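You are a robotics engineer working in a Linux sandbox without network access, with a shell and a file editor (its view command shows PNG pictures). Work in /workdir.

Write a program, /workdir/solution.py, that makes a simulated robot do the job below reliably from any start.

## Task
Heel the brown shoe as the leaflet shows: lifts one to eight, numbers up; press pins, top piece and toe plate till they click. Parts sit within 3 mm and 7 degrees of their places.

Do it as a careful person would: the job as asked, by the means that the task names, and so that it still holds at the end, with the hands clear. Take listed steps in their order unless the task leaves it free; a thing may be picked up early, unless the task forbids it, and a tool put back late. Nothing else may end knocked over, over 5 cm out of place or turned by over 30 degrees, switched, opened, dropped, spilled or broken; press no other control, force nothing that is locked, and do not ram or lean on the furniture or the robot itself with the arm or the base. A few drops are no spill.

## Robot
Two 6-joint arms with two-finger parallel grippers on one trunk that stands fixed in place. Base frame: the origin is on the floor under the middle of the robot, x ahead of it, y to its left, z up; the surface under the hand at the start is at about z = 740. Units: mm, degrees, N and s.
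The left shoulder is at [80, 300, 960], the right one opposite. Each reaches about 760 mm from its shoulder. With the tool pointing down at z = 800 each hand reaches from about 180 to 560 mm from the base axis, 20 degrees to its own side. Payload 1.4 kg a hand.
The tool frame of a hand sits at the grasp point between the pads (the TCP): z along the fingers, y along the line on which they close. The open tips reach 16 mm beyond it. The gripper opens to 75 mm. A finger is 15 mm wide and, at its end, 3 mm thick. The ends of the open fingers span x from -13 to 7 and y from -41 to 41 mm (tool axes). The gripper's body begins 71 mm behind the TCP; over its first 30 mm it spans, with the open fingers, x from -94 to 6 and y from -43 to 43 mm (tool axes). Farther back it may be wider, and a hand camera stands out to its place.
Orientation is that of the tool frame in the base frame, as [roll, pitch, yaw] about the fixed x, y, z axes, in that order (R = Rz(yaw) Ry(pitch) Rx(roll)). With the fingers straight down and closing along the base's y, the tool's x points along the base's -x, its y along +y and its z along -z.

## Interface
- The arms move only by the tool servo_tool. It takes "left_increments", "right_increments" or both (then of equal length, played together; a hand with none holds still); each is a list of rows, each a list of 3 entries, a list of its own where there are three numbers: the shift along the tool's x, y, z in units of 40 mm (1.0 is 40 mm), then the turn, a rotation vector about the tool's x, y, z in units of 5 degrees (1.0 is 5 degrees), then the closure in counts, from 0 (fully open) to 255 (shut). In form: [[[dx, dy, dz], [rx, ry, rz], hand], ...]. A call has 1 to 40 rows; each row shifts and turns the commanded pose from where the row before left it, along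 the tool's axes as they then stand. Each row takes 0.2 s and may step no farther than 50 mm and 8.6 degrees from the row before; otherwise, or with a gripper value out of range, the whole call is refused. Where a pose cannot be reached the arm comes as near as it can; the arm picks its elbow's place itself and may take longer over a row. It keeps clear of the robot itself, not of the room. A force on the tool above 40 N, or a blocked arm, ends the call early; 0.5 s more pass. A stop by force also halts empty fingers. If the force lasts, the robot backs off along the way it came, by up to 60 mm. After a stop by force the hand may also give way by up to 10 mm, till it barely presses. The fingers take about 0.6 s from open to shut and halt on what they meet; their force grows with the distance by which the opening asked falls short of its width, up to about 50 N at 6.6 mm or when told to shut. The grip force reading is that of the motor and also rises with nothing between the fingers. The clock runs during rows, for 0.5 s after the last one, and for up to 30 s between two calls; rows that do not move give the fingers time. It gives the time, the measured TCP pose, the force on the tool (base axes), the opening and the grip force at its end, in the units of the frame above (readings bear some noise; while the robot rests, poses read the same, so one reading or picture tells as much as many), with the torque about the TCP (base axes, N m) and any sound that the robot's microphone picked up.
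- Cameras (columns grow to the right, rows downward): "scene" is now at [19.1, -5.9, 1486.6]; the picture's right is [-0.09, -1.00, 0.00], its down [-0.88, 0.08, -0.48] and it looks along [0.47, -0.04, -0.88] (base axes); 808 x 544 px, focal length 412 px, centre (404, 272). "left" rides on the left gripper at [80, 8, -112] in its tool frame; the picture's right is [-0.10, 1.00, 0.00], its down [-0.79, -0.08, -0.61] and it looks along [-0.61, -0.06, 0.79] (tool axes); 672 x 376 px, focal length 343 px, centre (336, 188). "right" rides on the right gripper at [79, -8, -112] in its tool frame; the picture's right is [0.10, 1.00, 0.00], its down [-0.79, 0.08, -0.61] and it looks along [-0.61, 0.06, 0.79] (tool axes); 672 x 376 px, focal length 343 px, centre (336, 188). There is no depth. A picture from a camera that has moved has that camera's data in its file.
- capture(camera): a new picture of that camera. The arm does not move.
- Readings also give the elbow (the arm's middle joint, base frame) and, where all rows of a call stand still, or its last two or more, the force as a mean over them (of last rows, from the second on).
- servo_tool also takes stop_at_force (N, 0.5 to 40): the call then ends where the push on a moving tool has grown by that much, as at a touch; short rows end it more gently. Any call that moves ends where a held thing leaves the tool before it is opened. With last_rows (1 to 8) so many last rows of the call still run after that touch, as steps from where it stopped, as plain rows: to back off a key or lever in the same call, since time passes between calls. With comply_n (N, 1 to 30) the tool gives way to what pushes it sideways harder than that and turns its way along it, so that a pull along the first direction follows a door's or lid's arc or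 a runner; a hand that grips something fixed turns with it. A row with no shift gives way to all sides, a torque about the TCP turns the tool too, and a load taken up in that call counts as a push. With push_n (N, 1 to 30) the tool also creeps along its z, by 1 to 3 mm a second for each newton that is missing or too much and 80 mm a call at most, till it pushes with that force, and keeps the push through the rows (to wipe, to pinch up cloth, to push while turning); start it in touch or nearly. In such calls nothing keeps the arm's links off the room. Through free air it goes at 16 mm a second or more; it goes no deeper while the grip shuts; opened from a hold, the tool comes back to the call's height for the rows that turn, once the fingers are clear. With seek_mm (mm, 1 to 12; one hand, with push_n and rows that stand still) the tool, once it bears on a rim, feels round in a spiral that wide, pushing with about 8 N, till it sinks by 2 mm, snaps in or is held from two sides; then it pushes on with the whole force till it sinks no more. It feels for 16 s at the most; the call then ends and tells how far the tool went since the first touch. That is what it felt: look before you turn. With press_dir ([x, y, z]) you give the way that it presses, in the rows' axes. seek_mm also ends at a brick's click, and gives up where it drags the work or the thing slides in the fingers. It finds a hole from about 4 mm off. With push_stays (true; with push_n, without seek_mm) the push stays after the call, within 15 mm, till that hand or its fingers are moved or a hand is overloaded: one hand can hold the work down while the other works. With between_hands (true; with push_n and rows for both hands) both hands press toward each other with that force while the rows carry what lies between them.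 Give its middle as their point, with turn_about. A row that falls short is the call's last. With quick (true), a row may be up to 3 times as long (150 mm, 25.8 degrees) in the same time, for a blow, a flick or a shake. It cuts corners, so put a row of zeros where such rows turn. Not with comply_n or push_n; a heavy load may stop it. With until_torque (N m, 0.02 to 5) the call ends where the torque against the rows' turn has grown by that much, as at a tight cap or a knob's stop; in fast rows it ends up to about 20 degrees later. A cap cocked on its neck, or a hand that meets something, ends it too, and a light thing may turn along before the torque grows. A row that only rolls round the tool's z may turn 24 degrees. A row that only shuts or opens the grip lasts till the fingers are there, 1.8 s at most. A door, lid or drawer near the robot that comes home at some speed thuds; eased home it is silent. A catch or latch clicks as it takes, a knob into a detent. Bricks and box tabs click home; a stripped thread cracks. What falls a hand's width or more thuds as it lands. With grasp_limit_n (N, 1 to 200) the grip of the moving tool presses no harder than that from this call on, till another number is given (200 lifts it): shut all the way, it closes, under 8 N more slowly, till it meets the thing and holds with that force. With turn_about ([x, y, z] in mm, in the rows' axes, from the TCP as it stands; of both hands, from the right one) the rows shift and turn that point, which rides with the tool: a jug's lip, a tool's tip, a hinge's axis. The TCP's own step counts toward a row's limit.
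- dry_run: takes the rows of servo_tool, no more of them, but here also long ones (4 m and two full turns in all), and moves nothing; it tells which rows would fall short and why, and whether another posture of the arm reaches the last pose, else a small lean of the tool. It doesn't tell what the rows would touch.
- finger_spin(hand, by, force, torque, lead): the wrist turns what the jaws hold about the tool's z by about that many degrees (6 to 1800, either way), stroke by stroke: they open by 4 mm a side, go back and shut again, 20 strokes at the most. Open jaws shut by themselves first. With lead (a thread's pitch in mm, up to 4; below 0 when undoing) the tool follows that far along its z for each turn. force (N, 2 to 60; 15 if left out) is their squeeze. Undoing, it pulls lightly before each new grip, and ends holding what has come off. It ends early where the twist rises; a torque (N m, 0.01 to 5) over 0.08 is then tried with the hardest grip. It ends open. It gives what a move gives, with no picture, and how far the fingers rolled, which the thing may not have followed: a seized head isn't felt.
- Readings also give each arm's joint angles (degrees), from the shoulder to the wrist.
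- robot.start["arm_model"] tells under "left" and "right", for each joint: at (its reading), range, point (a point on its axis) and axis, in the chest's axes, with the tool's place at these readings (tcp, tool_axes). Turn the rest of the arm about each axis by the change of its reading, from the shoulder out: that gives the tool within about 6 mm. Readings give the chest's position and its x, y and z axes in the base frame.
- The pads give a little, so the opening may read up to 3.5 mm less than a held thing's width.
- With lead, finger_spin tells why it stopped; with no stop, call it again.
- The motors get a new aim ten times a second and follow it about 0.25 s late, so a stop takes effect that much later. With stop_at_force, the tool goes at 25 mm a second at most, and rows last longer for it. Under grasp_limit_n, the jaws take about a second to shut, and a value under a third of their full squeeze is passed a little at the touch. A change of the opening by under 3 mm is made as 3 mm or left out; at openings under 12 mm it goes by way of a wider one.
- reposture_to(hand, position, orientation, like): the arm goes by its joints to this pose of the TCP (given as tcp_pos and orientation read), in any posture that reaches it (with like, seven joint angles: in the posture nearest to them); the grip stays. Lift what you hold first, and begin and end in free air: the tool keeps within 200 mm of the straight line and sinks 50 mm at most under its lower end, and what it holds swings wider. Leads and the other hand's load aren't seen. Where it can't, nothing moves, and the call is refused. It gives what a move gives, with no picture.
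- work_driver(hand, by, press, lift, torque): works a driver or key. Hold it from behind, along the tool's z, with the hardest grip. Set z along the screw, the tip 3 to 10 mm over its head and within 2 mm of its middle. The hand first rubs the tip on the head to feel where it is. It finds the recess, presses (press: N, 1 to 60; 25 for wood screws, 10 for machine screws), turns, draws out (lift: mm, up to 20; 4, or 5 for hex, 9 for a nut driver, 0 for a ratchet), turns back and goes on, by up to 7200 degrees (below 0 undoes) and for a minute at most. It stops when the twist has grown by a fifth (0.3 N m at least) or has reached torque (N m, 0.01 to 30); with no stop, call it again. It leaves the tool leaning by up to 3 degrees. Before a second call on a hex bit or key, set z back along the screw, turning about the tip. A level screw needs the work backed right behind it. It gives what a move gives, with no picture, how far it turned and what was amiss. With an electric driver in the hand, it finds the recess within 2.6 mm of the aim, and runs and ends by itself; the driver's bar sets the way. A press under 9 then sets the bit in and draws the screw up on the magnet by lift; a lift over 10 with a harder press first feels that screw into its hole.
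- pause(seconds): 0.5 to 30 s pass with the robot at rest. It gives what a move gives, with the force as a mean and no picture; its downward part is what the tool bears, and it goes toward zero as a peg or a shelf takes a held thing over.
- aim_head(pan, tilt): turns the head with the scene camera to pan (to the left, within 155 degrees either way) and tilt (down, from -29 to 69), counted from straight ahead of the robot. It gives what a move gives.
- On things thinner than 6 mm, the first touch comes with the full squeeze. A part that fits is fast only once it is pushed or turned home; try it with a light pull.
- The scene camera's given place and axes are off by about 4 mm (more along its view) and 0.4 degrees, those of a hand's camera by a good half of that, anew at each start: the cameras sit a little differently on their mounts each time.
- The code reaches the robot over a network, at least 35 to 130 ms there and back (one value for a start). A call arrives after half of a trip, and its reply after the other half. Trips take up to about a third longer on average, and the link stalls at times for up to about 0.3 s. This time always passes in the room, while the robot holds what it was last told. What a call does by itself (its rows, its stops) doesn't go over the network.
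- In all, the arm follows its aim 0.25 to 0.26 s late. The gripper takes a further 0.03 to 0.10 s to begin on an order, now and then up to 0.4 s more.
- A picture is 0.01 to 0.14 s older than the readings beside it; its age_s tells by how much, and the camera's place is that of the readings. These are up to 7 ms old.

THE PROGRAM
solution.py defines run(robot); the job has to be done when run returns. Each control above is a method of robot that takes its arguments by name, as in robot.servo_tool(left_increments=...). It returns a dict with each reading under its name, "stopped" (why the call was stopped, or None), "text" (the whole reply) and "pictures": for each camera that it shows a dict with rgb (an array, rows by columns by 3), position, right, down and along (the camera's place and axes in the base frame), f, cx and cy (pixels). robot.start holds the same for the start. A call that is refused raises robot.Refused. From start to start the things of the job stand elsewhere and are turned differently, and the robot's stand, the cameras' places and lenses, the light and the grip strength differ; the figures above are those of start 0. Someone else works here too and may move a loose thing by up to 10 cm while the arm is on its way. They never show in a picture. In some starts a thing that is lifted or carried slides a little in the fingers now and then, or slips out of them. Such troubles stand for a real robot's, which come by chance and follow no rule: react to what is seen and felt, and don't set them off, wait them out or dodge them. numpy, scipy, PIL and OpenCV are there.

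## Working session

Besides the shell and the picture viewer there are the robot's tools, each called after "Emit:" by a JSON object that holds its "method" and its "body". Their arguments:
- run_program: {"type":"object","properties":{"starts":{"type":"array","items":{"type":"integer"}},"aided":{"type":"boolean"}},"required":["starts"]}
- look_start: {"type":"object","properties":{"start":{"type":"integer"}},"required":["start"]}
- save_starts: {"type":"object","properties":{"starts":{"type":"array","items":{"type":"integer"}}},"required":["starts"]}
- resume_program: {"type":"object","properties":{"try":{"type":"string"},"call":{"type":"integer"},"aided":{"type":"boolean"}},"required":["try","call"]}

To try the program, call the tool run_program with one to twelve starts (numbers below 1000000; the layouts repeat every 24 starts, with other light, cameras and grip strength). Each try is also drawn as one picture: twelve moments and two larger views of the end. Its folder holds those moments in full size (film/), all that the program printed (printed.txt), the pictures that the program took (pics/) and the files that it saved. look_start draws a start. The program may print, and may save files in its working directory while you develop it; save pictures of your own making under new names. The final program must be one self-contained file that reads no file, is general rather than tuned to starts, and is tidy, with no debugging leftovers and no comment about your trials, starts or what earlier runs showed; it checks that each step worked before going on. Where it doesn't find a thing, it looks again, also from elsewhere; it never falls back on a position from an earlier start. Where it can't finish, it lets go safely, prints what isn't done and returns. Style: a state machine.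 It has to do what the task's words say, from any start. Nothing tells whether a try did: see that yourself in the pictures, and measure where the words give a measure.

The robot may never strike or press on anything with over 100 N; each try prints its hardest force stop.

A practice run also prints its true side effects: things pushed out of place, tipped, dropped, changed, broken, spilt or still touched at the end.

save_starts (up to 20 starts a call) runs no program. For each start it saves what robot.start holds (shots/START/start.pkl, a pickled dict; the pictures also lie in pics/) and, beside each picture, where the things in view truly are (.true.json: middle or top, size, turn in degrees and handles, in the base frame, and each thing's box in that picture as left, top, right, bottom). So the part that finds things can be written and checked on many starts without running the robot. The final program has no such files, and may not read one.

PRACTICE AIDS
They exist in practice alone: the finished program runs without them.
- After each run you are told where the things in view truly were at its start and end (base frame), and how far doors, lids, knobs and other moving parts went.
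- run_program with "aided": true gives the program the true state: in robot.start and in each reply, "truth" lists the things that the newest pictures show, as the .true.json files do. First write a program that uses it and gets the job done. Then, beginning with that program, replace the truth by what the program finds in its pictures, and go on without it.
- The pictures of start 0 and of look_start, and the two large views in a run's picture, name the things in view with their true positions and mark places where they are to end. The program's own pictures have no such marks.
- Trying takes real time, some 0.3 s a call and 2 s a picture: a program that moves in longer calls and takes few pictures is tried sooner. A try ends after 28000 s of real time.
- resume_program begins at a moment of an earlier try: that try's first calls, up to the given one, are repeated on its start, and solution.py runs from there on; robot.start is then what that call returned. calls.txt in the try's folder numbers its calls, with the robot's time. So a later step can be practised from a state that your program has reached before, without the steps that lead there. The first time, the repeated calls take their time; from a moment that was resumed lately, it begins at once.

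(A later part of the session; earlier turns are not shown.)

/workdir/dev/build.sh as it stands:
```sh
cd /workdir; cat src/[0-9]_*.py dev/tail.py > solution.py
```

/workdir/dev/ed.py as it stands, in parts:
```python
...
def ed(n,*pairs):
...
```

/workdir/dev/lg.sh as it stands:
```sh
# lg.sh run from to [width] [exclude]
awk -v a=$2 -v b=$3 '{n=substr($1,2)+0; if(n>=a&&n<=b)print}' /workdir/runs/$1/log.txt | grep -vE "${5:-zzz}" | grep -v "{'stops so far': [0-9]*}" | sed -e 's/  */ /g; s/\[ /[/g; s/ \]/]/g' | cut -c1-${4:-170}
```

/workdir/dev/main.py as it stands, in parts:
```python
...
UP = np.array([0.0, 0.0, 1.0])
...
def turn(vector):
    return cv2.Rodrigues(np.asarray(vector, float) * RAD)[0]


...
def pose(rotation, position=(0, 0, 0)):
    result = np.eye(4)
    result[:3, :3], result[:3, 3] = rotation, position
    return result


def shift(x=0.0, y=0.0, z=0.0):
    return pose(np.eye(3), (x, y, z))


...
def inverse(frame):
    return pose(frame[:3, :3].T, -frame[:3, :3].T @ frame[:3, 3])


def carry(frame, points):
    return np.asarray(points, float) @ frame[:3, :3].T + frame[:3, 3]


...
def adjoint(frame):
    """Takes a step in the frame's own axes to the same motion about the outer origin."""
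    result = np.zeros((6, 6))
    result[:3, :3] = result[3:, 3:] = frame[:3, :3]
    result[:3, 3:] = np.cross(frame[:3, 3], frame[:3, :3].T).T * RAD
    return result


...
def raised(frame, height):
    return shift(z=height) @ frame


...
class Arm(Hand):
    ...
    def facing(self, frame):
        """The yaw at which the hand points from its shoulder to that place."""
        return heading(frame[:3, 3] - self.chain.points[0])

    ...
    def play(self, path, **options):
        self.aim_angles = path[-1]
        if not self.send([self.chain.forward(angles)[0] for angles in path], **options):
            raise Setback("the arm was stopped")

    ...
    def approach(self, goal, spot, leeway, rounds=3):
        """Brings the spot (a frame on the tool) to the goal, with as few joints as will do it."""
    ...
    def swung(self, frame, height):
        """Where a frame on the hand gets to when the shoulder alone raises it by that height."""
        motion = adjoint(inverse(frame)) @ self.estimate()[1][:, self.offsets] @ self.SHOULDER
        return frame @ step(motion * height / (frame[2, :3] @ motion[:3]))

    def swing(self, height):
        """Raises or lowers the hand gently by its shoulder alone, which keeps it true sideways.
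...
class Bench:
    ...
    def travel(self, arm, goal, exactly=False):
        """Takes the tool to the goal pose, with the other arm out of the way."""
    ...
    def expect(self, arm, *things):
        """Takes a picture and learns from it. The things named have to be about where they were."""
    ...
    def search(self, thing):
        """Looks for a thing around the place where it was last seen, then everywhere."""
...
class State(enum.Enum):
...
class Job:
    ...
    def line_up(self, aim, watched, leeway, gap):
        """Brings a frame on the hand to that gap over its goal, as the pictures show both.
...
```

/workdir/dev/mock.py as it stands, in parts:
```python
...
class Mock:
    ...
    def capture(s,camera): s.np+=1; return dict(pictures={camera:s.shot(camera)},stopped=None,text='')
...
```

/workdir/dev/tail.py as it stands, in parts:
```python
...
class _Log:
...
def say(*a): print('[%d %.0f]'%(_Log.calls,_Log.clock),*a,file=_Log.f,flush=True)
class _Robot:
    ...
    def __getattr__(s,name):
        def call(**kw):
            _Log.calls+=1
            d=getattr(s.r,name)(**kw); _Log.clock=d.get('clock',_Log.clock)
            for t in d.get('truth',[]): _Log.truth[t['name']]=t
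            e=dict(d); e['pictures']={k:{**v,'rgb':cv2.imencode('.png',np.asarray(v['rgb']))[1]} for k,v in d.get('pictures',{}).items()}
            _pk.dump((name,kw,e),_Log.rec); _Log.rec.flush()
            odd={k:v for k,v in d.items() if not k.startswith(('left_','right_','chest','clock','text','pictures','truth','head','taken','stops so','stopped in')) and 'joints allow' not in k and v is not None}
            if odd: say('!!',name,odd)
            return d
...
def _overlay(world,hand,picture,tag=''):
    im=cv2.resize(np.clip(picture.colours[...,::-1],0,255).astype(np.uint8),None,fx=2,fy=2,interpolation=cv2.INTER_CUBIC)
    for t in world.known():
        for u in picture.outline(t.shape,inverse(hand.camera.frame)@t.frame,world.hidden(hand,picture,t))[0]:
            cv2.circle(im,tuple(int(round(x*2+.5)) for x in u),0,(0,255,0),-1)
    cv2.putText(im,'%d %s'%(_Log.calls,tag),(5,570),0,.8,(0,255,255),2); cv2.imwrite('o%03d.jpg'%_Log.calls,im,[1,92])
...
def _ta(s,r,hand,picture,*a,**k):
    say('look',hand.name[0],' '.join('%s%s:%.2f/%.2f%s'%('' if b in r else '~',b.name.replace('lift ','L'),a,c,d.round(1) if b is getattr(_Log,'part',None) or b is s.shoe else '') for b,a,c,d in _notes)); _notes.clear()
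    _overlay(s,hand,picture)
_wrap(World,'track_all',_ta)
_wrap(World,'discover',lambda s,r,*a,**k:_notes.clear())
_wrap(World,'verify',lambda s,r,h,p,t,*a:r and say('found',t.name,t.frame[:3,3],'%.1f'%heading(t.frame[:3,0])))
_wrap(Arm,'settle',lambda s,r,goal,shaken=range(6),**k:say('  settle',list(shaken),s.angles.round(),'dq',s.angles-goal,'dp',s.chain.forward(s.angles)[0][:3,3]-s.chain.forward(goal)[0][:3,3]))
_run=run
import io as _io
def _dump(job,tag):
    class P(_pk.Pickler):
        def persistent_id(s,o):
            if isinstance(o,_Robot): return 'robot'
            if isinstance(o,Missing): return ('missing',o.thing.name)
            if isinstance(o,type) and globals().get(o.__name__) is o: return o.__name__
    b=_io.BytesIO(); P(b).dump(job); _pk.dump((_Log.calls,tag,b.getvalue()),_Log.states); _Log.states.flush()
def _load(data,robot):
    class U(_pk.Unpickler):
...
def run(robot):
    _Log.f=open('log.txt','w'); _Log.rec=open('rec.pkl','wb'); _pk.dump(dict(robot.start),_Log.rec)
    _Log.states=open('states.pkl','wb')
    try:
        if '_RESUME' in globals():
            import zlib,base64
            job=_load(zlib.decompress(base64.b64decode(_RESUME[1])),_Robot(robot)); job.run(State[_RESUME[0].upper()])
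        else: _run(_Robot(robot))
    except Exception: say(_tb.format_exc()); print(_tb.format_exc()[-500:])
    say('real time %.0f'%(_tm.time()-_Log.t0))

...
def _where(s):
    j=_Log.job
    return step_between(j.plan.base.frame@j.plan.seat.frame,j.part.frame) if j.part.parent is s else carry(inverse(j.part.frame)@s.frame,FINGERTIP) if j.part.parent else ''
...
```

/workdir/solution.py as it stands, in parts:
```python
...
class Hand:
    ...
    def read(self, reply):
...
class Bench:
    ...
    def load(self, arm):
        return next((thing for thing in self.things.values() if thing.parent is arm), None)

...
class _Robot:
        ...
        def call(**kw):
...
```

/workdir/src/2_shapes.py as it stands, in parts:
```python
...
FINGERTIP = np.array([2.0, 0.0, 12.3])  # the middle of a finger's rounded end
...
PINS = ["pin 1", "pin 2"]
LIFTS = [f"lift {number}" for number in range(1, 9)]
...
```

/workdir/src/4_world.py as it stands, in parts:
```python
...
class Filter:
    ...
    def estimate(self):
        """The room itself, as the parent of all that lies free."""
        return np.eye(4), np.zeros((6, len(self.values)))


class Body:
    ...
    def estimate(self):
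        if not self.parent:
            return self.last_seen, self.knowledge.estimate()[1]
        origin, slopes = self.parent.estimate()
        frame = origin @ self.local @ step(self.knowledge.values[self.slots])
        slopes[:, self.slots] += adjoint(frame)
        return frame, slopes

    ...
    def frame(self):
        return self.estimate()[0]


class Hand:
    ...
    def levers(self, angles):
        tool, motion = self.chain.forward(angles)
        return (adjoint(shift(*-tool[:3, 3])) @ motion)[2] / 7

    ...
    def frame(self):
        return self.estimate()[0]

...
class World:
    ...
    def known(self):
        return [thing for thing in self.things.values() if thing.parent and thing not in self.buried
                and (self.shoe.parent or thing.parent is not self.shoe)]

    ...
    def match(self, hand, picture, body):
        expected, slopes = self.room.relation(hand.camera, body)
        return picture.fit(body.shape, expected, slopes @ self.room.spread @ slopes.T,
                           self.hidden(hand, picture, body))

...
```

```bash
cd /workdir; cat > dev/ent.py <<'E'
import sys,glob,re
# per offer: plan tilt, lined up error, swing result
for d in sorted(glob.glob('/workdir/runs/'+sys.argv[1]+'*')):
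    print('---',d.split('/')[-1]); st=None; tilt=''; n=0
    for l in open(d+'/log.txt'):
        l=re.sub(' +',' ',l.strip()).replace('[ ','[').replace(' ]',']')
        m=re.match(r'\[(\d+) \d+\] (.*)',l)
        if not m: continue
        c,t=m.groups()
        if t.startswith('== '): st=t.split()[1]; part=' '.join(t.split()[2:4]); n=0
        if t.startswith('plan'): w=t.split(); tilt=w[3][0]+w[5]+' '+w[11]
        if t.startswith('look'): n+=1
        if st=='OFFER' and 'shoe' in tilt and (len(sys.argv)<3 or re.search(sys.argv[2],part)):
            if t.startswith('swing'):
                v=[float(x) for x in re.findall(r'-?\d+\.\d*',t)]
                print(c,part.replace('lift ','L'),tilt.split()[0],'n%d'%n,'miss %.1f'%v[1],'xy %.1f %.1f z %.1f rz %.1f'%(v[2],v[3],v[4],v[7]),end=' | ')
        if 'thud' in t: print('THUD',end=' | ')
        if t.startswith('XX offer'): print('XX',end=' | ')
    print()
E
python dev/ent.py 014 lift
```

```text
--- 014_start1
82 L1 l22 n2 miss 3.3 xy -2.0 -3.2 z 38.5 rz -0.1 | 
--- 014_start10
92 L1 l34 n2 miss -6.1 xy 0.7 -0.1 z 27.8 rz 0.0 | 117 L2 r26 n4 miss -1.5 xy 0.2 1.6 z 27.4 rz 0.1 | 140 L3 l38 n3 miss 0.1 xy -0.2 0.1 z 25.8 rz 0.0 | 159 L4 r26 n2 miss -0.6 xy -0.2 0.6 z 18.9 rz 0.1 | 179 L5 l38 n2 miss 0.7 xy -3.0 -2.6 z 20.4 rz -0.1 | THUD | 198 L6 l38 n2 miss 2.5 xy -1.1 -1.6 z 15.6 rz 0.1 | 218 L7 r26 n2 miss 3.7 xy 0.2 0.0 z 10.8 rz -0.1 | THUD | 242 L8 r26 n3 miss 2.9 xy -1.0 1.0 z 6.3 rz 0.4 | 
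--- 014_start11
90 L1 l22 n2 miss -2.6 xy -0.4 0.3 z 30.2 rz -0.2 | 
--- 014_start12

--- 014_start19
114 L1 r38 n3 miss -0.0 xy 1.0 -1.7 z 38.9 rz -0.0 | 131 L2 r38 n2 miss -0.6 xy 1.9 -2.2 z 34.5 rz -0.6 | THUD | 168 L3 r38 n2 miss -0.3 xy 1.7 -2.0 z 28.5 rz -0.1 | 191 L4 r38 n3 miss -1.4 xy 0.5 -0.7 z 20.4 rz -0.4 | 234 L5 r38 n2 miss -4.9 xy -0.0 -0.1 z 12.7 rz 0.4 | 282 L6 r38 n4 miss -0.6 xy 0.3 -0.5 z 10.8 rz 0.2 | 302 L7 r38 n3 miss -0.3 xy 1.4 0.5 z 7.0 rz -0.1 | 324 L8 r38 n3 miss -2.0 xy 1.0 -0.3 z 2.0 rz -0.1 | 
--- 014_start2
99 L1 l26 n3 miss -3.0 xy 0.6 0.7 z 28.9 rz 0.2 | 145 L2 l26 n4 miss 7.7 xy -0.3 0.0 z 33.6 rz 0.0 | XX | XX | XX | 215 L2 l26 n4 miss 8.6 xy -0.1 2.4 z 34.2 rz -0.1 | XX | 224 L2 l26 n2 miss 5.9 xy 1.9 0.6 z 33.6 rz 0.5 | XX | 253 L2 l26 n7 miss 9.5 xy 2.3 2.8 z 33.8 rz 0.1 | XX | XX | XX | 316 L2 l26 n2 miss 10.9 xy 1.7 4.3 z 33.9 rz -0.1 | XX | 333 L2 l26 n4 miss 11.3 xy 2.1 5.1 z 33.3 rz 0.0 | XX | XX | 
--- 014_start3
105 L1 l30 n4 miss 7.3 xy -1.2 -0.8 z 38.4 rz 0.0 | XX | 119 L1 l30 n3 miss 4.7 xy -0.4 -0.4 z 38.0 rz 0.1 | XX | 138 L1 l30 n4 miss -3.6 xy 0.3 -0.3 z 28.7 rz 0.1 | 176 L2 l30 n2 miss 0.9 xy 1.0 0.2 z 31.0 rz 0.1 | 194 L3 l30 n2 miss 0.2 xy 0.4 0.4 z 22.5 rz -0.1 | 236 L4 l30 n3 miss -0.4 xy -0.8 0.9 z 20.4 rz -0.1 | 255 L5 l30 n2 miss -0.4 xy -0.3 0.4 z 14.5 rz -0.0 | 276 L6 l30 n3 miss -3.4 xy -0.7 -0.0 z 8.2 rz 0.0 | 323 L7 l30 n3 miss 0.8 xy 0.1 -0.2 z 7.3 rz 0.1 | 363 L8 l30 n2 miss 0.6 xy -0.2 0.2 z 3.2 rz -0.1 | XX | XX | 
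--- 014_start4
96 L1 l38 n3 miss -2.1 xy 0.4 0.6 z 28.6 rz 0.1 | 150 L2 l38 n7 miss 0.9 xy -1.3 0.5 z 29.0 rz 0.0 | 170 L3 l38 n2 miss -0.5 xy 1.0 0.6 z 23.1 rz 0.3 | 214 L4 l38 n3 miss 0.5 xy 0.6 0.3 z 17.6 rz 0.3 | 238 L5 l38 n3 miss 8.5 xy 0.8 -1.2 z 20.3 rz 0.4 | XX | 248 L5 l38 n2 miss 7.7 xy -0.6 -0.1 z 20.0 rz 0.0 | XX | 265 L5 l38 n4 miss 10.6 xy -1.2 0.5 z 20.2 rz -0.2 | XX | 281 L5 l38 n4 miss 8.3 xy 0.4 -0.3 z 19.9 rz 0.2 | XX | 297 L5 l38 n4 miss 10.6 xy 1.3 -0.4 z 20.2 rz 0.6 | XX | 311 L5 l38 n3 miss 11.2 xy -0.4 0.1 z 19.7 rz -0.1 | XX | XX | 347 L5 l38 n2 miss 8.0 xy 0.6 0.1 z 19.9 rz 0.2 | XX | 359 L5 l38 n3 miss 9.4 xy -0.0 0.1 z 19.8 rz 0.1 | XX | 386 L5 l38 n7 miss 10.1 xy -1.0 -0.6 z 20.2 rz 0.0 | XX | 402 L5 l38 n4 miss 8.8 xy -1.2 1.1 z 19.9 rz 0.0 | XX | 
--- 014_start6
89 L1 l22 n3 miss 1.3 xy -1.1 -2.6 z 37.9 rz -0.0 | 126 L2 l22 n2 miss -2.7 xy -0.7 0.4 z 27.4 rz -0.1 | 144 L3 l22 n2 miss -1.5 xy 0.0 0.6 z 23.5 rz 0.3 | 184 L4 l22 n3 miss -2.6 xy -0.2 0.6 z 18.2 rz 0.1 | 200 L5 l22 n2 miss 0.1 xy -0.3 -0.1 z 16.4 rz 0.1 | 226 L6 l22 n4 miss -2.1 xy -0.4 0.1 z 9.8 rz -0.0 | 265 L7 l22 n3 miss -3.8 xy -0.6 -1.2 z 5.5 rz 0.2 | 306 L8 l22 n2 miss 0.8 xy -0.6 0.1 z 3.7 rz 0.1 | XX | 
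```

```bash
cd /workdir; cat > dev/resume.py <<'E'
import sys,pickle,glob,zlib,base64,os
def states(run):
    f=open(glob.glob('/workdir/runs/'+run)[0]+'/states.pkl','rb')
    try:
        while 1: yield pickle.load(f)
    except EOFError: pass
if __name__=='__main__':
    # resume.py [exp.py] run:call[:state] ...
    os.system('sh /workdir/dev/build.sh'); out={}; o=open('/workdir/solution.py','a')
    for a in sys.argv[1:]:
        if a.endswith('.py'): o.write('\n'+open(a).read()); continue
        run,call,*st=a.split(':')
        c,tag,b=[s for s in states(run) if s[0]==int(call) and s[1]!='picture' and (not st or s[1]==st[0])][0]
        clock=float(open('/workdir/runs/%s/calls.txt'%run).read().split('\n%d '%c)[1].split()[0])
        out[clock]=(tag,base64.b64encode(zlib.compress(b)),c); print(run,c,tag,clock)
    o.write('\n_RESUME=%r\n'%out)
E
python - <<'E'
import sys; sys.path.insert(0,'dev')
from ed import ed
print(open('dev/ed.py').read())
E
for s in 4 2 3; do grep -E "== OFFER" runs/014_start$s/log.txt | awk '{printf "%s %s%s; ",$1,$5,$6}'; echo; done; sed -n 1,3p runs/014_start4/calls.txt; python -c "
import json;d=json.load(open('shots/4/pics/000_scene.true.json'))
for t in d['things']: print(t['name'],t.get('centre'),t.get('size'),end='; ')"
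```

```text
import glob
def ed(n,*pairs):
    f=glob.glob(f'/workdir/src/{n}_*.py')[0] if isinstance(n,int) else '/workdir/'+n; s=open(f).read()
    for a,b in zip(pairs[::2],pairs[1::2]):
        if isinstance(a,tuple):
            i=s.index(a[0]); j=s.index(a[1],i+1) if a[1] else len(s); s=s[:i]+b+s[j:]
        else:
            assert a in s,('missing',a); s=s.replace(a,b)
    open(f,'w').write(s)

[27 pin1; [56 pin2; [85 lift1; [108 lift2; [126 lift2; [162 lift3; [182 lift4; [202 lift4; [226 lift5; [240 lift5; [249 lift5; [267 lift5; [282 lift5; [299 lift5; [312 lift5; [339 lift5; [348 lift5; [360 lift5; [387 lift5; 
[32 pin1; [61 pin2; [89 lift1; [111 lift2; [130 lift2; [146 lift2; [173 lift2; [200 lift2; [216 lift2; [225 lift2; [254 lift2; [281 lift2; [308 lift2; [317 lift2; [334 lift2; 
[32 pin1; [58 pin2; [91 lift1; [106 lift1; [121 lift1; [151 lift2; [170 lift2; [187 lift3; [207 lift4; [226 lift4; [247 lift5; [265 lift6; [288 lift7; [310 lift7; [338 lift8; [356 lift8; [372 toppiece; [399 toppiece; [419 toppiece; [439 toppiece; [466 toppiece; [488 toppiece; [515 toppiece; [535 toppiece; [546 toppiece; [568 toppiece; [582 toppiece; 
1 2.8 s servo_tool
2 4.7 s servo_tool
3 6.1 s servo_tool
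number one heel lift [590.0, 305.0, 760.0] [70.0, 60.0, 4.0]; number two heel lift [475.0, -281.0, 760.0] [67.0, 58.0, 4.0]; number three heel lift [475.0, 197.0, 760.0] [64.0, 56.0, 4.0]; number four heel lift [590.0, -389.0, 760.0] [62.0, 54.0, 4.0]; number five heel lift [590.0, 195.0, 760.0] [59.0, 52.0, 4.0]; number six heel lift [475.0, 298.0, 760.0] [57.0, 50.0, 4.0]; number seven heel lift [475.0, -393.0, 760.0] [54.0, 48.0, 4.0]; number eight heel lift [590.0, -289.0, 760.0] [52.0, 46.0, 4.0]; heel pin [395.0, -110.0, 775.0] [5.0, 5.0, 51.0]; rubber top piece [395.0, 30.0, 762.0] [49.0, 44.0, 8.0]; toe plate [394.0, -197.0, 757.0] [29.0, 66.0, 9.0]; brown lasted shoe [550.0, -75.0, 828.0] [285.0, 100.0, 159.0]; heel building board [505.0, -45.0, 752.0] [800.0, 330.0, 25.0]; green box left lid wing [532.0, 208.0, 621.0] None; blue sock [756.0, -469.0, 743.0] None; right-foot cork footbed [605.0, 292.0, 514.0] [106.0, 200.0, 10.0]; 
```

```bash
cd /workdir; python dev/ent.py 014 'pin|top|toe' | sed 's/ rz [-0-9.]*//g'; sh dev/lg.sh 014_start3 372 400 150 "settle"; sh dev/lg.sh 014_start19 335 415 130 "settle|look"
```

```text
--- 014_start1
31 pin 1 l22 n2 miss 0.6 xy -0.1 -0.1 z 6.6 | 57 pin 2 l21 n2 miss 2.2 xy -0.7 0.2 z 6.8 | 
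--- 014_start10
34 pin 1 r22 n2 miss 2.4 xy -0.6 0.7 z 6.5 | 66 pin 2 r22 n3 miss 3.9 xy -0.5 0.2 z 6.9 | THUD | THUD | 
--- 014_start11
33 pin 1 l22 n2 miss 1.3 xy 1.0 0.5 z 5.9 | 63 pin 2 l21 n4 miss 1.9 xy 0.9 0.2 z 5.9 | 
--- 014_start12

--- 014_start19
36 pin 1 r30 n2 miss -0.5 xy -0.9 1.1 z 6.8 | 63 pin 2 r34 n2 miss 1.2 xy -0.3 0.3 z 7.5 | THUD | 356 top piece r38 n4 miss -4.0 xy 1.0 -2.5 z 1.5 | 394 toe plate r22 n2 miss 0.7 xy 0.8 -0.9 z 2.2 | 
--- 014_start2
43 pin 1 l26 n3 miss 2.2 xy 0.3 0.4 z 7.2 | 71 pin 2 l25 n3 miss 3.5 xy -0.2 0.3 z 6.9 | XX | XX | XX | XX | XX | XX | XX | XX | XX | XX | XX | 
--- 014_start3
40 pin 1 l30 n2 miss 3.6 xy 0.2 0.8 z 6.5 | 75 pin 2 l30 n4 miss 4.0 xy 1.1 0.6 z 6.0 | XX | XX | 388 top piece l30 n4 miss 1.0 xy -0.3 -1.2 z 0.9 | 407 top piece l30 n2 miss -0.4 xy -1.2 -1.1 z 0.8 | 428 top piece l30 n3 miss 0.8 xy -0.6 -1.2 z 0.6 | 454 top piece l30 n4 miss 2.2 xy -0.7 -1.1 z 0.3 | 477 top piece l30 n3 miss 1.6 xy -0.4 -1.3 z 0.5 | 503 top piece l30 n4 miss 2.3 xy -1.0 -1.1 z 0.3 | 524 top piece l30 n2 miss 4.0 xy -1.0 -1.2 z 0.7 | 545 top piece l30 n3 miss 8.8 xy 0.7 -0.3 z 2.2 | XX | 557 top piece l30 n3 miss 1.8 xy -1.8 -0.1 z 1.6 | 580 top piece l30 n3 miss 6.7 xy -1.1 -1.1 z -0.2 | XX | 593 top piece l30 n3 miss 4.8 xy 0.1 -2.0 z 1.2 | 
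--- 014_start4
38 pin 1 l34 n3 miss 1.9 xy 0.9 1.0 z 6.4 | 69 pin 2 l35 n3 miss 3.5 xy 1.1 -0.0 z 6.5 | XX | XX | XX | XX | XX | XX | XX | XX | XX | XX | XX | 
--- 014_start6
32 pin 1 l22 n2 miss 2.8 xy -1.6 0.2 z 7.5 | 60 pin 2 l21 n2 miss 3.2 xy -0.7 -0.2 z 7.0 | 321 top piece l22 n2 miss -0.5 xy -0.2 -0.2 z 1.8 | 341 top piece l22 n3 miss -1.8 xy -1.3 -1.6 z 2.1 | 362 top piece l22 n3 miss -4.0 xy -1.4 -1.7 z 1.9 | XX | 422 top piece l22 n6 miss -3.4 xy -1.4 -2.4 z 2.6 | 480 toe plate r21 n3 miss 3.7 xy 0.3 -0.1 z 1.2 | 
[372 632] opening 45.9
[372 632] == OFFER top piece 
[374 637] look l shoe:0.98/0.31[1.7 -0.8 -0. 0. -0.1 0.1] L8:0.92/0.56 top piece:0.80/1.00[0.9 -1.5 1.1 0.5 0.3 0.1]
[378 644] look l shoe:0.95/0.34[-0.9 0.4 -0.6 0.1 0. -0.1] L8:1.00/0.47 top piece:1.00/1.00[-0.9 0.4 0.2 0.1 0.1 0.]
[382 652] look l shoe:0.95/0.33[-0.4 0.1 -0.4 0.1 -0. -0.1] L8:0.98/0.50 top piece:0.94/1.00[-0.2 0.1 0. 0.1 -0. 0.]
[385 656] look l shoe:0.97/0.35[0.4 -0.3 -0.1 0. 0. 0.1] L8:0.98/0.49 top piece:0.96/1.00[-0.1 0.1 0. -0. 0. 0.1]
[385 656] lined up [-0.78 -0.13 0. 0.3 -0.09 0.02] 6.6
[388 660] swing -11.1 missing 1.0 [-0.35 -1.23 0.93 0.33 -0.32 0.06] [-4. 3.3 0.4]
[388 660] inhand [-0.1 0.3 1.77 0.58 0.24 0.21]
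[388 660] == PUSH top piece 
[389 661] bear 4 [-0.36 -0.8 0.04 0.5 -0.34 -0.02] [-7.1 4.4 1.2]
[390 662] bear 8 [-1.06 0.15 -0.86 0.79 -0.34 -0.12] [-3.3 2.9 5.3]
[391 663] bear 12 [0.26 -0.3 -2.07 0.98 -0.4 -0.06] [4. -2.3 13.3]
[392 664] bear 16 [1.16 1.06 -3.74 1.29 -0.49 -0.11] [-3.5 1.4 14.6]
[393 665] bear 20 [1.18 2.34 -5.93 1.65 -0.63 -0.21] [1. -1.4 20.3]
[394 666] bear 24 [0.1 3.5 -8.03 1.99 -0.74 -0.35] [-3.3 2.3 21.8]
[395 667] bear 28 [-0.22 4.35 -13.75 2.66 -1.07 -0.36] [-3.4 3.4 23.5]
[396 669] bear 9 [-1.64 0.02 -2.39 1.05 -0.39 -0.27] [-6.7 4.3 9.6]
[397 670] bear 0 [-0.95 -1.58 0.8 0.57 -0.33 -0.11] [-6.5 4.2 -1.7]
[397 670] XX push top piece the top piece did not click
[397 670] == RECOVER top piece the top piece did not click
[399 672] swing 12.0 missing 0.3 [-0.91 -2.33 14.05 -0.52 0.31 -0.13] [5.5 -3.3 -0.4]
[399 672] == OFFER top piece 
[340 605] lined up [-0.23 0.39 0.18 0.7 -0.59 -0.34] -0.2
[341 607] opening 45.7
[341 607] == OFFER top piece 
[354 632] lined up [-0.24 0.11 0. 0.25 0.29 -0.07] 5.3
[356 635] swing -9.8 missing -4.0 [1.02 -2.46 1.53 0.17 0.48 -0.11] [-5.2 -4.5 -1.]
[356 635] inhand [0.09 -0.17 0.18 0.91 -0.85 0.24]
[356 635] == PUSH top piece 
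[357 636] bear 4 [0.92 -2.12 0.71 0.4 0.48 -0.13] [2.5 2. 4.4]
[358 637] bear 8 [1. -1.25 -0.72 0.72 0.47 -0.23] [-0.4 -0.2 7.9]
[359 638] bear 12 [0.85 0.38 -2.47 1.31 0.51 -0.39] [-5.9 -4.4 8.6]
[360 639] bear 16 [0.61 0.95 -3.6 1.6 0.57 -0.55] [-0.7 -1.1 13.4]
[361 640] bear 20 [1.28 1.32 -4.74 1.91 0.71 -0.47] [-2. -2. 18.7]
[362 641] !! servo_tool {'heard': 'snap'}
[362 641] bear 24 [1.14 1.92 -6.99 2.42 0.84 -0.49] [-6.3 -5.5 20.6]
[363 642] bear 28 [0.36 3.21 -15.02 3.65 1.43 -0.67] [-8.7 -6.3 24.1]
[364 644] bear 9 [1.65 -1.09 -3.55 2.21 0.53 -0.85] [-3. -3.8 11.3]
[365 646] bear 0 [1.26 -2.56 -0.13 1.83 0.41 -1.13] [-2.1 -3.6 -0.2]
[365 646] == RELEASE top piece 
[366 646] == CHECK top piece 
[368 648] sits top piece [0.04 -0.31 0.83 -0. 0.09 -0.89]
[368 648] == PRESS top piece 
[371 654] follow shoe False ['0.96/0.09 [-0.4 -0.1 -0.1 0. -0. -0.2]', '0.96/0.09 [-0.4 -0.1 -0.1 0. -0. -0.2]']
[371 654] XX press top piece the shoe is not where it was expected
[371 654] == RECOVER top piece the shoe is not where it was expected
[375 659] swing 12.0 missing 2.5 [4.03 -1.27 38.61] [0.6 1.5 -1.4]
[377 660] found shoe [541.46 -31.99 871.78] 89.6
[377 660] == CHECK top piece 
[379 662] sits top piece [-0.07 -0.81 0.49 -0.05 0.04 -0.89]
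[379 662] == PICK toe plate 
[379 662] plan toe plate right tilt 22 yaw -0 z 762.0 to shoe [10. 23. 130. 6. 95. 12.] [6. 41. 62. 55. 93. 9.]
[385 674] lined up [0.17 1.04 -0.07 -0.11 0. -0.12] -0.8
[386 680] opening 30.2
[386 680] == OFFER toe plate 
[391 690] lined up [-0.33 -0.2 -0. 0.49 1.43 -0.16] 7.5
[394 695] swing -13.0 missing 0.7 [0.8 -0.92 2.23 0.76 1.44 -0.12] [-8.4 -1.5 -1.3]
[394 695] inhand [0.21 -1.02 -3.2 -1.06 5.17 -0.15]
[394 695] == RELEASE toe plate 
[395 696] == CHECK toe plate 
[397 697] sits toe plate [-0.19 0.1 1.5 -0.31 0.08 0.07]
[397 697] == PRESS toe plate 
[403 709] lined up [-1.11 0.78 0.38 0.1 0.92 -0.13] 7.2
[404 711] swing -8.2 missing -0.8 [2.49 -1.08 4.08] [-9.4 -0.7 -3.3]
[405 711] bear 4 [2.99 -0.75 3.77] [7. 0.3 5.3]
[406 712] bear 8 [3.05 -0.5 2.46] [-3.2 -0.9 5.7]
[407 713] bear 12 [3. -0.08 1.96] [3.1 0.1 12.2]
[408 714] bear 16 [2.87 0.37 1.05] [-1.3 -1.1 14.3]
[409 715] !! servo_tool {'heard': 'snap'}
[409 715] bear 20 [2.73 0.3 -1.05] [3.2 -0.4 19.9]
[410 716] bear 24 [3. 2.38 -3.63] [2. -1.2 24.6]
[411 718] bear 8 [3.11 -0.49 0.98] [1.4 -1.5 10.9]
[412 719] bear 0 [3.21 -0.62 3.28] [-13.9 -2.6 -5.1]
[412 719] == CHECK toe plate 
[414 721] sits toe plate [0.01 0.28 0.83 -0.4 -0.11 0.29]
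[414 721] == LEAVE toe plate 
[415 723] real time 1055
```

```bash
cd /workdir; python - <<'E'
import sys; sys.path.insert(0,'dev')
from ed import ed
ed('dev/tail.py',"""job=_load(zlib.decompress(base64.b64decode(_RESUME[1])),_Robot(robot)); job.run(State[_RESUME[0].upper()])""",
"""tag,data,_Log.calls=_RESUME[min(_RESUME,key=lambda c:abs(c-robot.start['clock']))]
            job=_load(zlib.decompress(base64.b64decode(data)),_Robot(robot))
            if 'experiment' in globals(): _Log.part=job.part; experiment(job)
            else: job.run(State[tag.upper()])""",
"""    _overlay(s,hand,picture)
""","""    _overlay(s,hand,picture)
    if _Log.truth:
        def err(t):
            w=_true(t)
            if w is None or not t.parent: return None
            c=carry(t.frame,t.shape.middle-(UP*0 if t.name in PINS else UP*t.shape.thickness/2))
            return c-w['centre']
        top=[t for t in s.known() if t.parent is s.shoe or t is getattr(_Log,'part',None)]
        say('  est-true',' '.join('%s%s'%(t.name,err(t).round(1)) for t in top if err(t) is not None),'true',[_true(t)['centre'] for t in top if t is getattr(_Log,'part',None) and _true(t)])
def _true(t):
    if t.name in LIFTS: return _Log.truth.get('number %s heel lift'%'one two three four five six seven eight'.split()[LIFTS.index(t.name)])
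    if t.name in PINS:
        c=[w for w in _Log.pins if t.parent and np.linalg.norm(carry(t.frame,t.shape.middle)-w['centre'])<9]; return c[0] if c else None
    return _Log.truth.get({'top piece':'rubber top piece'}.get(t.name,t.name))
""",
"""            for t in d.get('truth',[]): _Log.truth[t['name']]=t
""","""            if d.get('truth'): _Log.truth={t['name']:t for t in d['truth']}; _Log.pins=[t for t in d['truth'] if 'pin' in t['name']]
""")
E
cat > dev/exp1.py <<'E'
def experiment(s):
    bench, part, (arm, _, base, seat) = s.bench, s.part, s.plan
    def aim(): return base.frame @ raised(seat.frame, seat.entry), inverse(arm.frame) @ part.frame
    goal, spot = aim()
    bench.travel(arm, raised(goal, 22) @ inverse(spot), exactly=True)
    bench.expect(arm, part, base)
    for k,(off,gap) in enumerate([((0,0),12),((0,0),6),((0.4,0.5),6.5),((-0.4,1.5),5)]):
        goal,spot=aim()
        arm.approach(arm.swung(goal@shift(*off),gap),spot,np.array([.7,.7,2.5,1.5,1.5,1.5]))
        bench.expect(arm,part,base); say('at',_where(arm))
        bench.robot.capture(camera='scene'); say({k[:12]:(v['centre'],v.get('yaw'),v.get('tilt')) for k,v in _Log.truth.items() if v['centre'][2]>860 and 'lift' in k and v['centre'][2]>part.frame[2,3]-45 or 'top' in k or 'brown' in k},[(p['centre'],p.get('tilt')) for p in _Log.pins])
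E
python dev/resume.py dev/exp1.py 014_start4:226:offer 014_start2:130:offer 014_start3:372:offer
```

```text
014_start4 226 offer 379.5
014_start2 130 offer 208.6
014_start3 372 offer 631.8
```

Emit:
{"method": "resume_program", "body": {"try": "014_start4", "call": 226, "aided": true}}

```text
start 4: the program ran to its end; ended at 411 s after 20 calls; force stops 0; side effects: heel lift is still touched; picture: runs/015_start4/film.png
truly, at the start (base frame, mm): number one heel lift middle [590.0, 305.0, 760.0], turned -90.0 degrees; number two heel lift middle [475.0, -281.0, 760.0], turned -90.0 degrees; number three heel lift middle [475.0, 197.0, 760.0], turned -90.0 degrees; number four heel lift middle [590.0, -389.0, 760.0], turned -90.0 degrees; number five heel lift middle [590.0, 195.0, 760.0], turned -90.0 degrees; number six heel lift middle [475.0, 298.0, 760.0], turned -90.0 degrees; number seven heel lift middle [475.0, -393.0, 760.0], turned -90.0 degrees; number eight heel lift middle [590.0, -289.0, 760.0], turned -90.0 degrees; heel pin middle [395.0, -110.0, 775.0], turned -90.0 degrees; rubber top piece middle [395.0, 30.0, 762.0], turned -90.0 degrees; toe plate middle [394.0, -197.0, 757.0], turned -90.0 degrees; brown lasted shoe middle [550.0, -75.0, 828.0], turned -90.0 degrees; heel building board middle [505.0, -45.0, 752.0], turned -90.0 degrees; green box left lid wing middle [532.0, 208.0, 621.0], turned to 0.0 degrees (shut 90.0, open 0.0); blue sock middle [756.0, -469.0, 743.0], its own corners (two of the hem, then the upper outer ends) [[697.0, -611.0, 745.0], [827.0, -479.0, 744.0], [772.0, -305.0, 745.0], [714.0, -327.0, 748.0]], the middle of its top edge [743.0, -489.0, 743.0], 100% lying open; right-foot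 cork footbed middle [605.0, 292.0, 514.0], turned 90.0 degrees
truly, at the end (base frame, mm): number one heel lift middle [550.0, 28.0, 874.0], turned -90.0 degrees; number two heel lift middle [550.0, 26.0, 879.0], turned -90.0 degrees; number three heel lift middle [550.0, 25.0, 883.0], turned -90.0 degrees; number four heel lift middle [550.0, 23.0, 888.0], turned -90.0 degrees; number five heel lift middle [547.0, 23.0, 920.0], turned -90.0 degrees; number six heel lift middle [475.0, 298.0, 760.0], turned -90.0 degrees; number seven heel lift middle [475.0, -393.0, 760.0], turned -90.0 degrees; number eight heel lift middle [590.0, -289.0, 760.0], turned -90.0 degrees; heel pin middle [549.0, 5.0, 887.0], turned -70.0 degrees; heel pin middle [549.0, 27.0, 887.0], turned -66.0 degrees; rubber top piece middle [395.0, 30.0, 762.0], turned -90.0 degrees; toe plate middle [394.0, -197.0, 757.0], turned -90.0 degrees; brown lasted shoe middle [550.0, -75.0, 828.0], turned -90.0 degrees; heel building board middle [505.0, -45.0, 752.0], turned -90.0 degrees; heel leaflet middle [854.0, -81.0, 873.0], turned -85.0 degrees; green box left lid wing middle [532.0, 208.0, 621.0], turned to 0.0 degrees (shut 90.0, open 0.0)
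truly, parts that move: green box left lid wing turns from 90 (shut) to 0 (open) degrees: 0 at the start, 0 to 0 on the way, 0 at the end
```

Emit:
{"method": "resume_program", "body": {"try": "014_start2", "call": 130, "aided": true}}

```text
start 2: the program ran to its end; ended at 242 s after 21 calls; force stops 0; side effects: heel lift is still touched; picture: runs/016_start2/film.png
truly, at the start (base frame, mm): number one heel lift middle [590.0, 405.0, 760.0], turned -90.0 degrees; number two heel lift middle [475.0, -181.0, 760.0], turned -90.0 degrees; number three heel lift middle [475.0, 297.0, 760.0], turned -90.0 degrees; number four heel lift middle [590.0, -289.0, 760.0], turned -90.0 degrees; number five heel lift middle [590.0, 295.0, 760.0], turned -90.0 degrees; number six heel lift middle [475.0, 398.0, 760.0], turned -90.0 degrees; number seven heel lift middle [475.0, -293.0, 760.0], turned -90.0 degrees; number eight heel lift middle [590.0, -189.0, 760.0], turned -90.0 degrees; rubber top piece middle [395.0, 130.0, 762.0], turned -90.0 degrees; toe plate middle [394.0, -97.0, 757.0], turned -90.0 degrees; heel building board middle [505.0, 55.0, 752.0], turned -90.0 degrees; brown lasted shoe middle [550.0, 25.0, 828.0], turned -90.0 degrees; blue sock middle [756.0, -369.0, 743.0], its own corners (two of the hem, then the upper outer ends) [[697.0, -511.0, 745.0], [827.0, -379.0, 744.0], [772.0, -205.0, 745.0], [714.0, -227.0, 748.0]], the middle of its top edge [743.0, -389.0, 743.0], 100% lying open; box lid middle [310.0, -648.0, 668.0], turned -90.0 degrees; right-foot sandal sole middle [605.0, 260.0, 524.0], turned 90.0 degrees; right-foot cork footbed middle [605.0, 392.0, 514.0], turned 90.0 degrees
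truly, at the end (base frame, mm): number one heel lift middle [549.0, 128.0, 874.0], turned -90.0 degrees; number two heel lift middle [548.0, 125.0, 923.0], turned -90.0 degrees; number three heel lift middle [475.0, 297.0, 760.0], turned -90.0 degrees; number four heel lift middle [590.0, -289.0, 760.0], turned -90.0 degrees; number five heel lift middle [590.0, 295.0, 760.0], turned -90.0 degrees; number six heel lift middle [475.0, 398.0, 760.0], turned -90.0 degrees; number seven heel lift middle [475.0, -293.0, 760.0], turned -90.0 degrees; number eight heel lift middle [590.0, -189.0, 760.0], turned -90.0 degrees; heel pin middle [550.0, 105.0, 886.0], turned -70.0 degrees; heel pin middle [550.0, 127.0, 886.0], turned -62.0 degrees; rubber top piece middle [395.0, 130.0, 762.0], turned -90.0 degrees; toe plate middle [394.0, -97.0, 757.0], turned -90.0 degrees; brown lasted shoe middle [550.0, 25.0, 828.0], turned -90.0 degrees; heel building board middle [505.0, 55.0, 752.0], turned -90.0 degrees; heel leaflet middle [815.0, 49.0, 873.0], turned -90.0 degrees; sandal jig middle [615.0, 55.0, 519.0], turned 90.0 degrees
```

Emit:
{"method": "resume_program", "body": {"try": "014_start3", "call": 372, "aided": true}}

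```text
start 3: the program ran to its end; ended at 660 s after 19 calls; force stops 0; side effects: heel top is still touched; picture: runs/017_start3/film.png
truly, at the start (base frame, mm): number one heel lift middle [590.0, 355.0, 760.0], turned -90.0 degrees; number two heel lift middle [475.0, -231.0, 760.0], turned -90.0 degrees; number three heel lift middle [475.0, 247.0, 760.0], turned -90.0 degrees; number four heel lift middle [590.0, -339.0, 760.0], turned -90.0 degrees; number five heel lift middle [590.0, 245.0, 760.0], turned -90.0 degrees; number six heel lift middle [475.0, 348.0, 760.0], turned -90.0 degrees; number seven heel lift middle [475.0, -343.0, 760.0], turned -90.0 degrees; number eight heel lift middle [590.0, -239.0, 760.0], turned -90.0 degrees; rubber top piece middle [395.0, 80.0, 762.0], turned -90.0 degrees; toe plate middle [394.0, -147.0, 757.0], turned -90.0 degrees; brown lasted shoe middle [550.0, -25.0, 828.0], turned -90.0 degrees; heel building board middle [505.0, 5.0, 752.0], turned -90.0 degrees; blue sock middle [756.0, -419.0, 743.0], its own corners (two of the hem, then the upper outer ends) [[697.0, -561.0, 745.0], [827.0, -429.0, 744.0], [772.0, -255.0, 745.0], [714.0, -277.0, 748.0]], the middle of its top edge [743.0, -439.0, 743.0], 100% lying open; right-foot cork footbed middle [605.0, 342.0, 514.0], turned 90.0 degrees
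truly, at the end (base frame, mm): number one heel lift middle [550.0, 78.0, 874.0], turned -90.0 degrees; number two heel lift middle [550.0, 76.0, 879.0], turned -90.0 degrees; number three heel lift middle [550.0, 76.0, 883.0], turned -90.0 degrees; number four heel lift middle [550.0, 74.0, 887.0], turned -90.0 degrees; number five heel lift middle [550.0, 73.0, 892.0], turned -90.0 degrees; number six heel lift middle [549.0, 71.0, 896.0], turned -90.0 degrees; number seven heel lift middle [549.0, 70.0, 901.0], turned -90.0 degrees; number eight heel lift middle [549.0, 69.0, 905.0], turned -90.0 degrees; rubber top piece middle [547.0, 67.0, 923.0], turned -90.0 degrees; toe plate middle [394.0, -147.0, 757.0], turned -90.0 degrees; brown lasted shoe middle [550.0, -25.0, 828.0], turned -90.0 degrees; heel building board middle [505.0, 5.0, 752.0], turned -90.0 degrees; heel leaflet middle [850.0, 29.0, 873.0], turned -90.0 degrees; sandal making board middle [650.0, 5.0, 504.0], turned 90.0 degrees; yellow duster middle [833.0, 359.0, 756.0], its own corners [[934.0, 407.0, 741.0], [908.0, 294.0, 741.0], [843.0, 259.0, 771.0], [721.0, 364.0, 741.0]], 36% lying open
```

```bash
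cd /workdir; for r in 015_start4 016_start2 017_start3; do echo -- $r; sh dev/lg.sh $r 0 999 230 "settle|look|\{"; done
```

```text
-- 015_start4
[228 386] est-true lift 4[2.2 2.8 -1.3] lift 5[3.6 2.3 -0.3] pin 1[3.8 2.1 0.2] pin 2[3.6 2.3 -0.6] true [[545.0, 23.0, 933.0]]
[232 394] est-true lift 4[2.2 2.8 -1.4] lift 5[3.7 1.9 -1.] pin 1[3.8 2.1 0.2] pin 2[3.6 2.3 -0.6] true [[549.0, 23.0, 927.0]]
[232 394] at [-0.26 -0.28 34.37 -0.34 0.3 0.13]
[236 399] est-true lift 4[2.2 2.7 -1.4] lift 5[4.3 2. -1.1] pin 1[3.8 2.1 0.2] pin 2[3.6 2.2 -0.6] true [[549.0, 23.0, 922.0]]
[236 399] at [-0.07 -0.93 29.26 -0.71 0.3 0.24]
[241 406] est-true lift 4[2.2 2.8 -1.3] lift 5[4. 2.2 -1.] pin 1[3.8 2.1 0.2] pin 2[3.6 2.3 -0.6] true [[544.0, 26.0, 915.0]]
[241 406] at [3.02 4.27 22.29 0.32 -0.41 0.1]
[245 411] est-true lift 4[2.1 2.7 -1.3] lift 5[4. 1.7 -0.6] pin 1[3.7 2.1 0.2] pin 2[3.6 2.3 -0.6] true [[547.0, 23.0, 920.0]]
[245 411] at [-0.45 1.34 27.8 -0.41 0.48 -0.19]
[246 411] real time 543
-- 016_start2
[132 214] est-true lift 1[1.9 0.9 -0.2] lift 2[2.7 1. -0.4] pin 1[1.2 0.9 1.1] pin 2[1.2 1. 1.1] true [[545.0, 126.0, 938.0]]
[136 221] est-true lift 1[1.8 0.8 -0.1] lift 2[2.2 0.5 -0.9] pin 1[1.2 0.7 1.1] pin 2[1.2 0.8 1.1] true [[550.0, 128.0, 929.0]]
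[136 221] at [0.96 -1.07 49.28 -1.95 -0.18 0.36]
[141 229] est-true lift 1[1.8 0.8 -0.1] lift 2[1.7 1.1 -0.8] pin 1[1.3 0.8 1.1] pin 2[1.3 0.8 1.] true [[549.0, 125.0, 922.0]]
[141 229] at [-1.43 0.54 42.52 -1.45 0.32 -0.05]
[146 236] est-true lift 1[1.8 0.7 -0.1] lift 2[2.1 0.2 0.] pin 1[1.3 0.7 1.1] pin 2[1.3 0.8 1.] true [[549.0, 128.0, 922.0]]
[146 236] at [0.76 0.12 43.2 -1.62 -0.26 0.22]
[150 241] est-true lift 1[1.8 0.8 -0.1] lift 2[2.4 0.6 -0.5] pin 1[1.4 0.9 1.1] pin 2[1.4 0.9 1.] true [[547.0, 126.0, 922.0]]
[150 241] at [-1. 1.98 42.82 -1.36 0.38 -0.26]
[151 241] real time 339
-- 017_start3
[374 637] est-true lift 8[-0.1 -1.3 -0.7] top piece[1. -0.8 -1.5] pin 1[-0.8 -1.1 -0.5] pin 2[-0.8 -1. -0.7] true [[550.0, 66.0, 937.0]]
[378 644] est-true lift 8[0. -1.6 -0.6] top piece[0.9 -1.4 -1.8] pin 1[-0.7 -1.4 -0.5] pin 2[-0.7 -1.2 -0.7] true [[549.0, 67.0, 932.0]]
[378 644] at [-0.57 -0.55 18.58 -1.18 0.55 0.]
[383 652] est-true lift 8[-0. -1.5 -0.6] top piece[0.9 -1.5 -1.4] true [[549.0, 66.0, 923.0]]
[383 652] at [-1.73 -0.51 9.95 -1.05 0.93 -0.41]
[387 657] est-true lift 8[-0. -1.6 -0.5] top piece[1.2 -2.1 -0.9] true [[548.0, 69.0, 922.0]]
[387 657] at [0.73 0.17 9.44 -0.95 0.39 0.06]
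[390 660] est-true lift 8[0. -1.6 -0.5] top piece[1. -1.7 -1.2] true [[547.0, 67.0, 923.0]]
[390 660] at [-0.94 1.36 10.23 -0.64 0.98 -0.13]
[391 660] real time 1192
```

```bash
cd /workdir; grep -h "{" runs/015_start4/log.txt runs/016_start2/log.txt runs/017_start3/log.txt | cut -c1-420 | sed -n '1p;5p;9p'; cat > dev/exp1.py <<'E'
def scour(self, ahead, aside, strokes, rows=1):
    frame, slopes = self.estimate()
    motion = (adjoint(inverse(pose(turn(UP*self.facing(frame)), carry(frame, FINGERTIP)))) @ slopes[:, self.offsets])[:3]
    ways=np.zeros((6,3)); ways[[1,3,4]]=np.linalg.inv(motion[:,[1,3,4]])
    path=[self.aim_angles+ways@(ahead*(k+1)/strokes, aside*(-1)**k*(k<strokes-1),0) for k in range(strokes) for _ in range(rows)]
    self.play(path); say('scour',ahead,aside,_where(self),self.force,'lead',self.aim_angles-self.angles)
def dip(self,height):
    lever = 7 * self.levers(self.angles)[1]
    aim=self.angles-self.DROOP; move=height/lever+np.sign(height/lever)*self.TRAILING[1]
    self.play([aim+self.SHOULDER*move*s for s in (.5,.75,1)]); say('dip',height,_where(self),self.force,'lead',self.aim_angles-self.angles)
def experiment(s):
    bench, part, (arm, _, base, seat) = s.bench, s.part, s.plan
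    for k,off in enumerate([(0,3),(1.5,3),(-1.5,3)]):
        def aim(): return base.frame @ raised(seat.frame, seat.entry)@shift(*off), inverse(arm.frame) @ part.frame
        goal, spot = aim()
        bench.travel(arm, raised(goal, 22) @ inverse(spot), exactly=True)
        bench.expect(arm, part, base)
        h=s.line_up(aim,[part,base],[1,1,2.5,1.5,1.5,1.5],6)
        dip(arm,-h-6)
        for i in range(6):
            scour(arm,1.5,5,3,2)
        bench.expect(arm); say('at',_where(arm))
        arm.swing(16)
E
python dev/resume.py dev/exp1.py 014_start4:226:offer 014_start2:130:offer 014_start3:372:offer
```

```text
[233 394] {'number four ': ([550.0, 23.0, 888.0], -90.0, 0), 'number five ': ([549.0, 23.0, 927.0], -90.0, 1), 'rubber top p': ([395.0, 30.0, 762.0], -90.0, 0), 'brown lasted': ([550.0, -75.0, 828.0], -90.0, 0)} [([549.0, 5.0, 887.0], 2), ([549.0, 27.0, 887.0], 2)]
[137 221] {'number two h': ([550.0, 128.0, 929.0], -90.0, 2), 'rubber top p': ([395.0, 130.0, 762.0], -90.0, 0), 'brown lasted': ([550.0, 25.0, 828.0], -90.0, 0)} [([550.0, 105.0, 886.0], 1), ([550.0, 127.0, 886.0], 1)]
[379 644] {'number five ': ([550.0, 73.0, 892.0], -90.0, 0), 'number six h': ([549.0, 71.0, 896.0], -90.0, 0), 'number seven': ([549.0, 70.0, 901.0], -90.0, 0), 'number eight': ([549.0, 69.0, 905.0], -90.0, 0), 'rubber top p': ([549.0, 67.0, 932.0], -90.0, 2), 'brown lasted': ([550.0, -25.0, 828.0], -90.0, 0)} [([550.0, 55.0, 887.0], 1), ([550.0, 77.0, 887.0], 1)]
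014_start4 226 offer 379.5
014_start2 130 offer 208.6
014_start3 372 offer 631.8
```

Emit:
{"method": "resume_program", "body": {"try": "014_start4", "call": 226, "aided": true}}

```text
start 4: the program ran to its end; ended at 461 s after 49 calls; force stops 0; side effects: heel lift is still touched; picture: runs/018_start4/film.png
truly, at the start (base frame, mm): number one heel lift middle [590.0, 305.0, 760.0], turned -90.0 degrees; number two heel lift middle [475.0, -281.0, 760.0], turned -90.0 degrees; number three heel lift middle [475.0, 197.0, 760.0], turned -90.0 degrees; number four heel lift middle [590.0, -389.0, 760.0], turned -90.0 degrees; number five heel lift middle [590.0, 195.0, 760.0], turned -90.0 degrees; number six heel lift middle [475.0, 298.0, 760.0], turned -90.0 degrees; number seven heel lift middle [475.0, -393.0, 760.0], turned -90.0 degrees; number eight heel lift middle [590.0, -289.0, 760.0], turned -90.0 degrees; heel pin middle [395.0, -110.0, 775.0], turned -90.0 degrees; rubber top piece middle [395.0, 30.0, 762.0], turned -90.0 degrees; toe plate middle [394.0, -197.0, 757.0], turned -90.0 degrees; brown lasted shoe middle [550.0, -75.0, 828.0], turned -90.0 degrees; heel building board middle [505.0, -45.0, 752.0], turned -90.0 degrees; green box left lid wing middle [532.0, 208.0, 621.0], turned to 0.0 degrees (shut 90.0, open 0.0); blue sock middle [756.0, -469.0, 743.0], its own corners (two of the hem, then the upper outer ends) [[697.0, -611.0, 745.0], [827.0, -479.0, 744.0], [772.0, -305.0, 745.0], [714.0, -327.0, 748.0]], the middle of its top edge [743.0, -489.0, 743.0], 100% lying open; right-foot cork footbed middle [605.0, 292.0, 514.0], turned 90.0 degrees
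truly, at the end (base frame, mm): number one heel lift middle [550.0, 28.0, 874.0], turned -90.0 degrees; number two heel lift middle [550.0, 26.0, 879.0], turned -90.0 degrees; number three heel lift middle [550.0, 24.0, 883.0], turned -90.0 degrees; number four heel lift middle [550.0, 23.0, 888.0], turned -90.0 degrees; number five heel lift middle [551.0, 20.0, 923.0], turned -90.0 degrees; number six heel lift middle [475.0, 298.0, 760.0], turned -90.0 degrees; number seven heel lift middle [475.0, -393.0, 760.0], turned -90.0 degrees; number eight heel lift middle [590.0, -289.0, 760.0], turned -90.0 degrees; heel pin middle [550.0, 4.0, 887.0], turned -70.0 degrees; heel pin middle [550.0, 26.0, 887.0], turned -67.0 degrees; rubber top piece middle [395.0, 30.0, 762.0], turned -90.0 degrees; toe plate middle [394.0, -197.0, 757.0], turned -90.0 degrees; brown lasted shoe middle [550.0, -75.0, 828.0], turned -90.0 degrees; heel building board middle [505.0, -45.0, 752.0], turned -90.0 degrees; heel leaflet middle [854.0, -81.0, 873.0], turned -85.0 degrees; green box left lid wing middle [532.0, 208.0, 621.0], turned to 0.0 degrees (shut 90.0, open 0.0)
truly, parts that move: green box left lid wing turns from 90 (shut) to 0 (open) degrees: 0 at the start, 0 to 0 on the way, 0 at the end
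```

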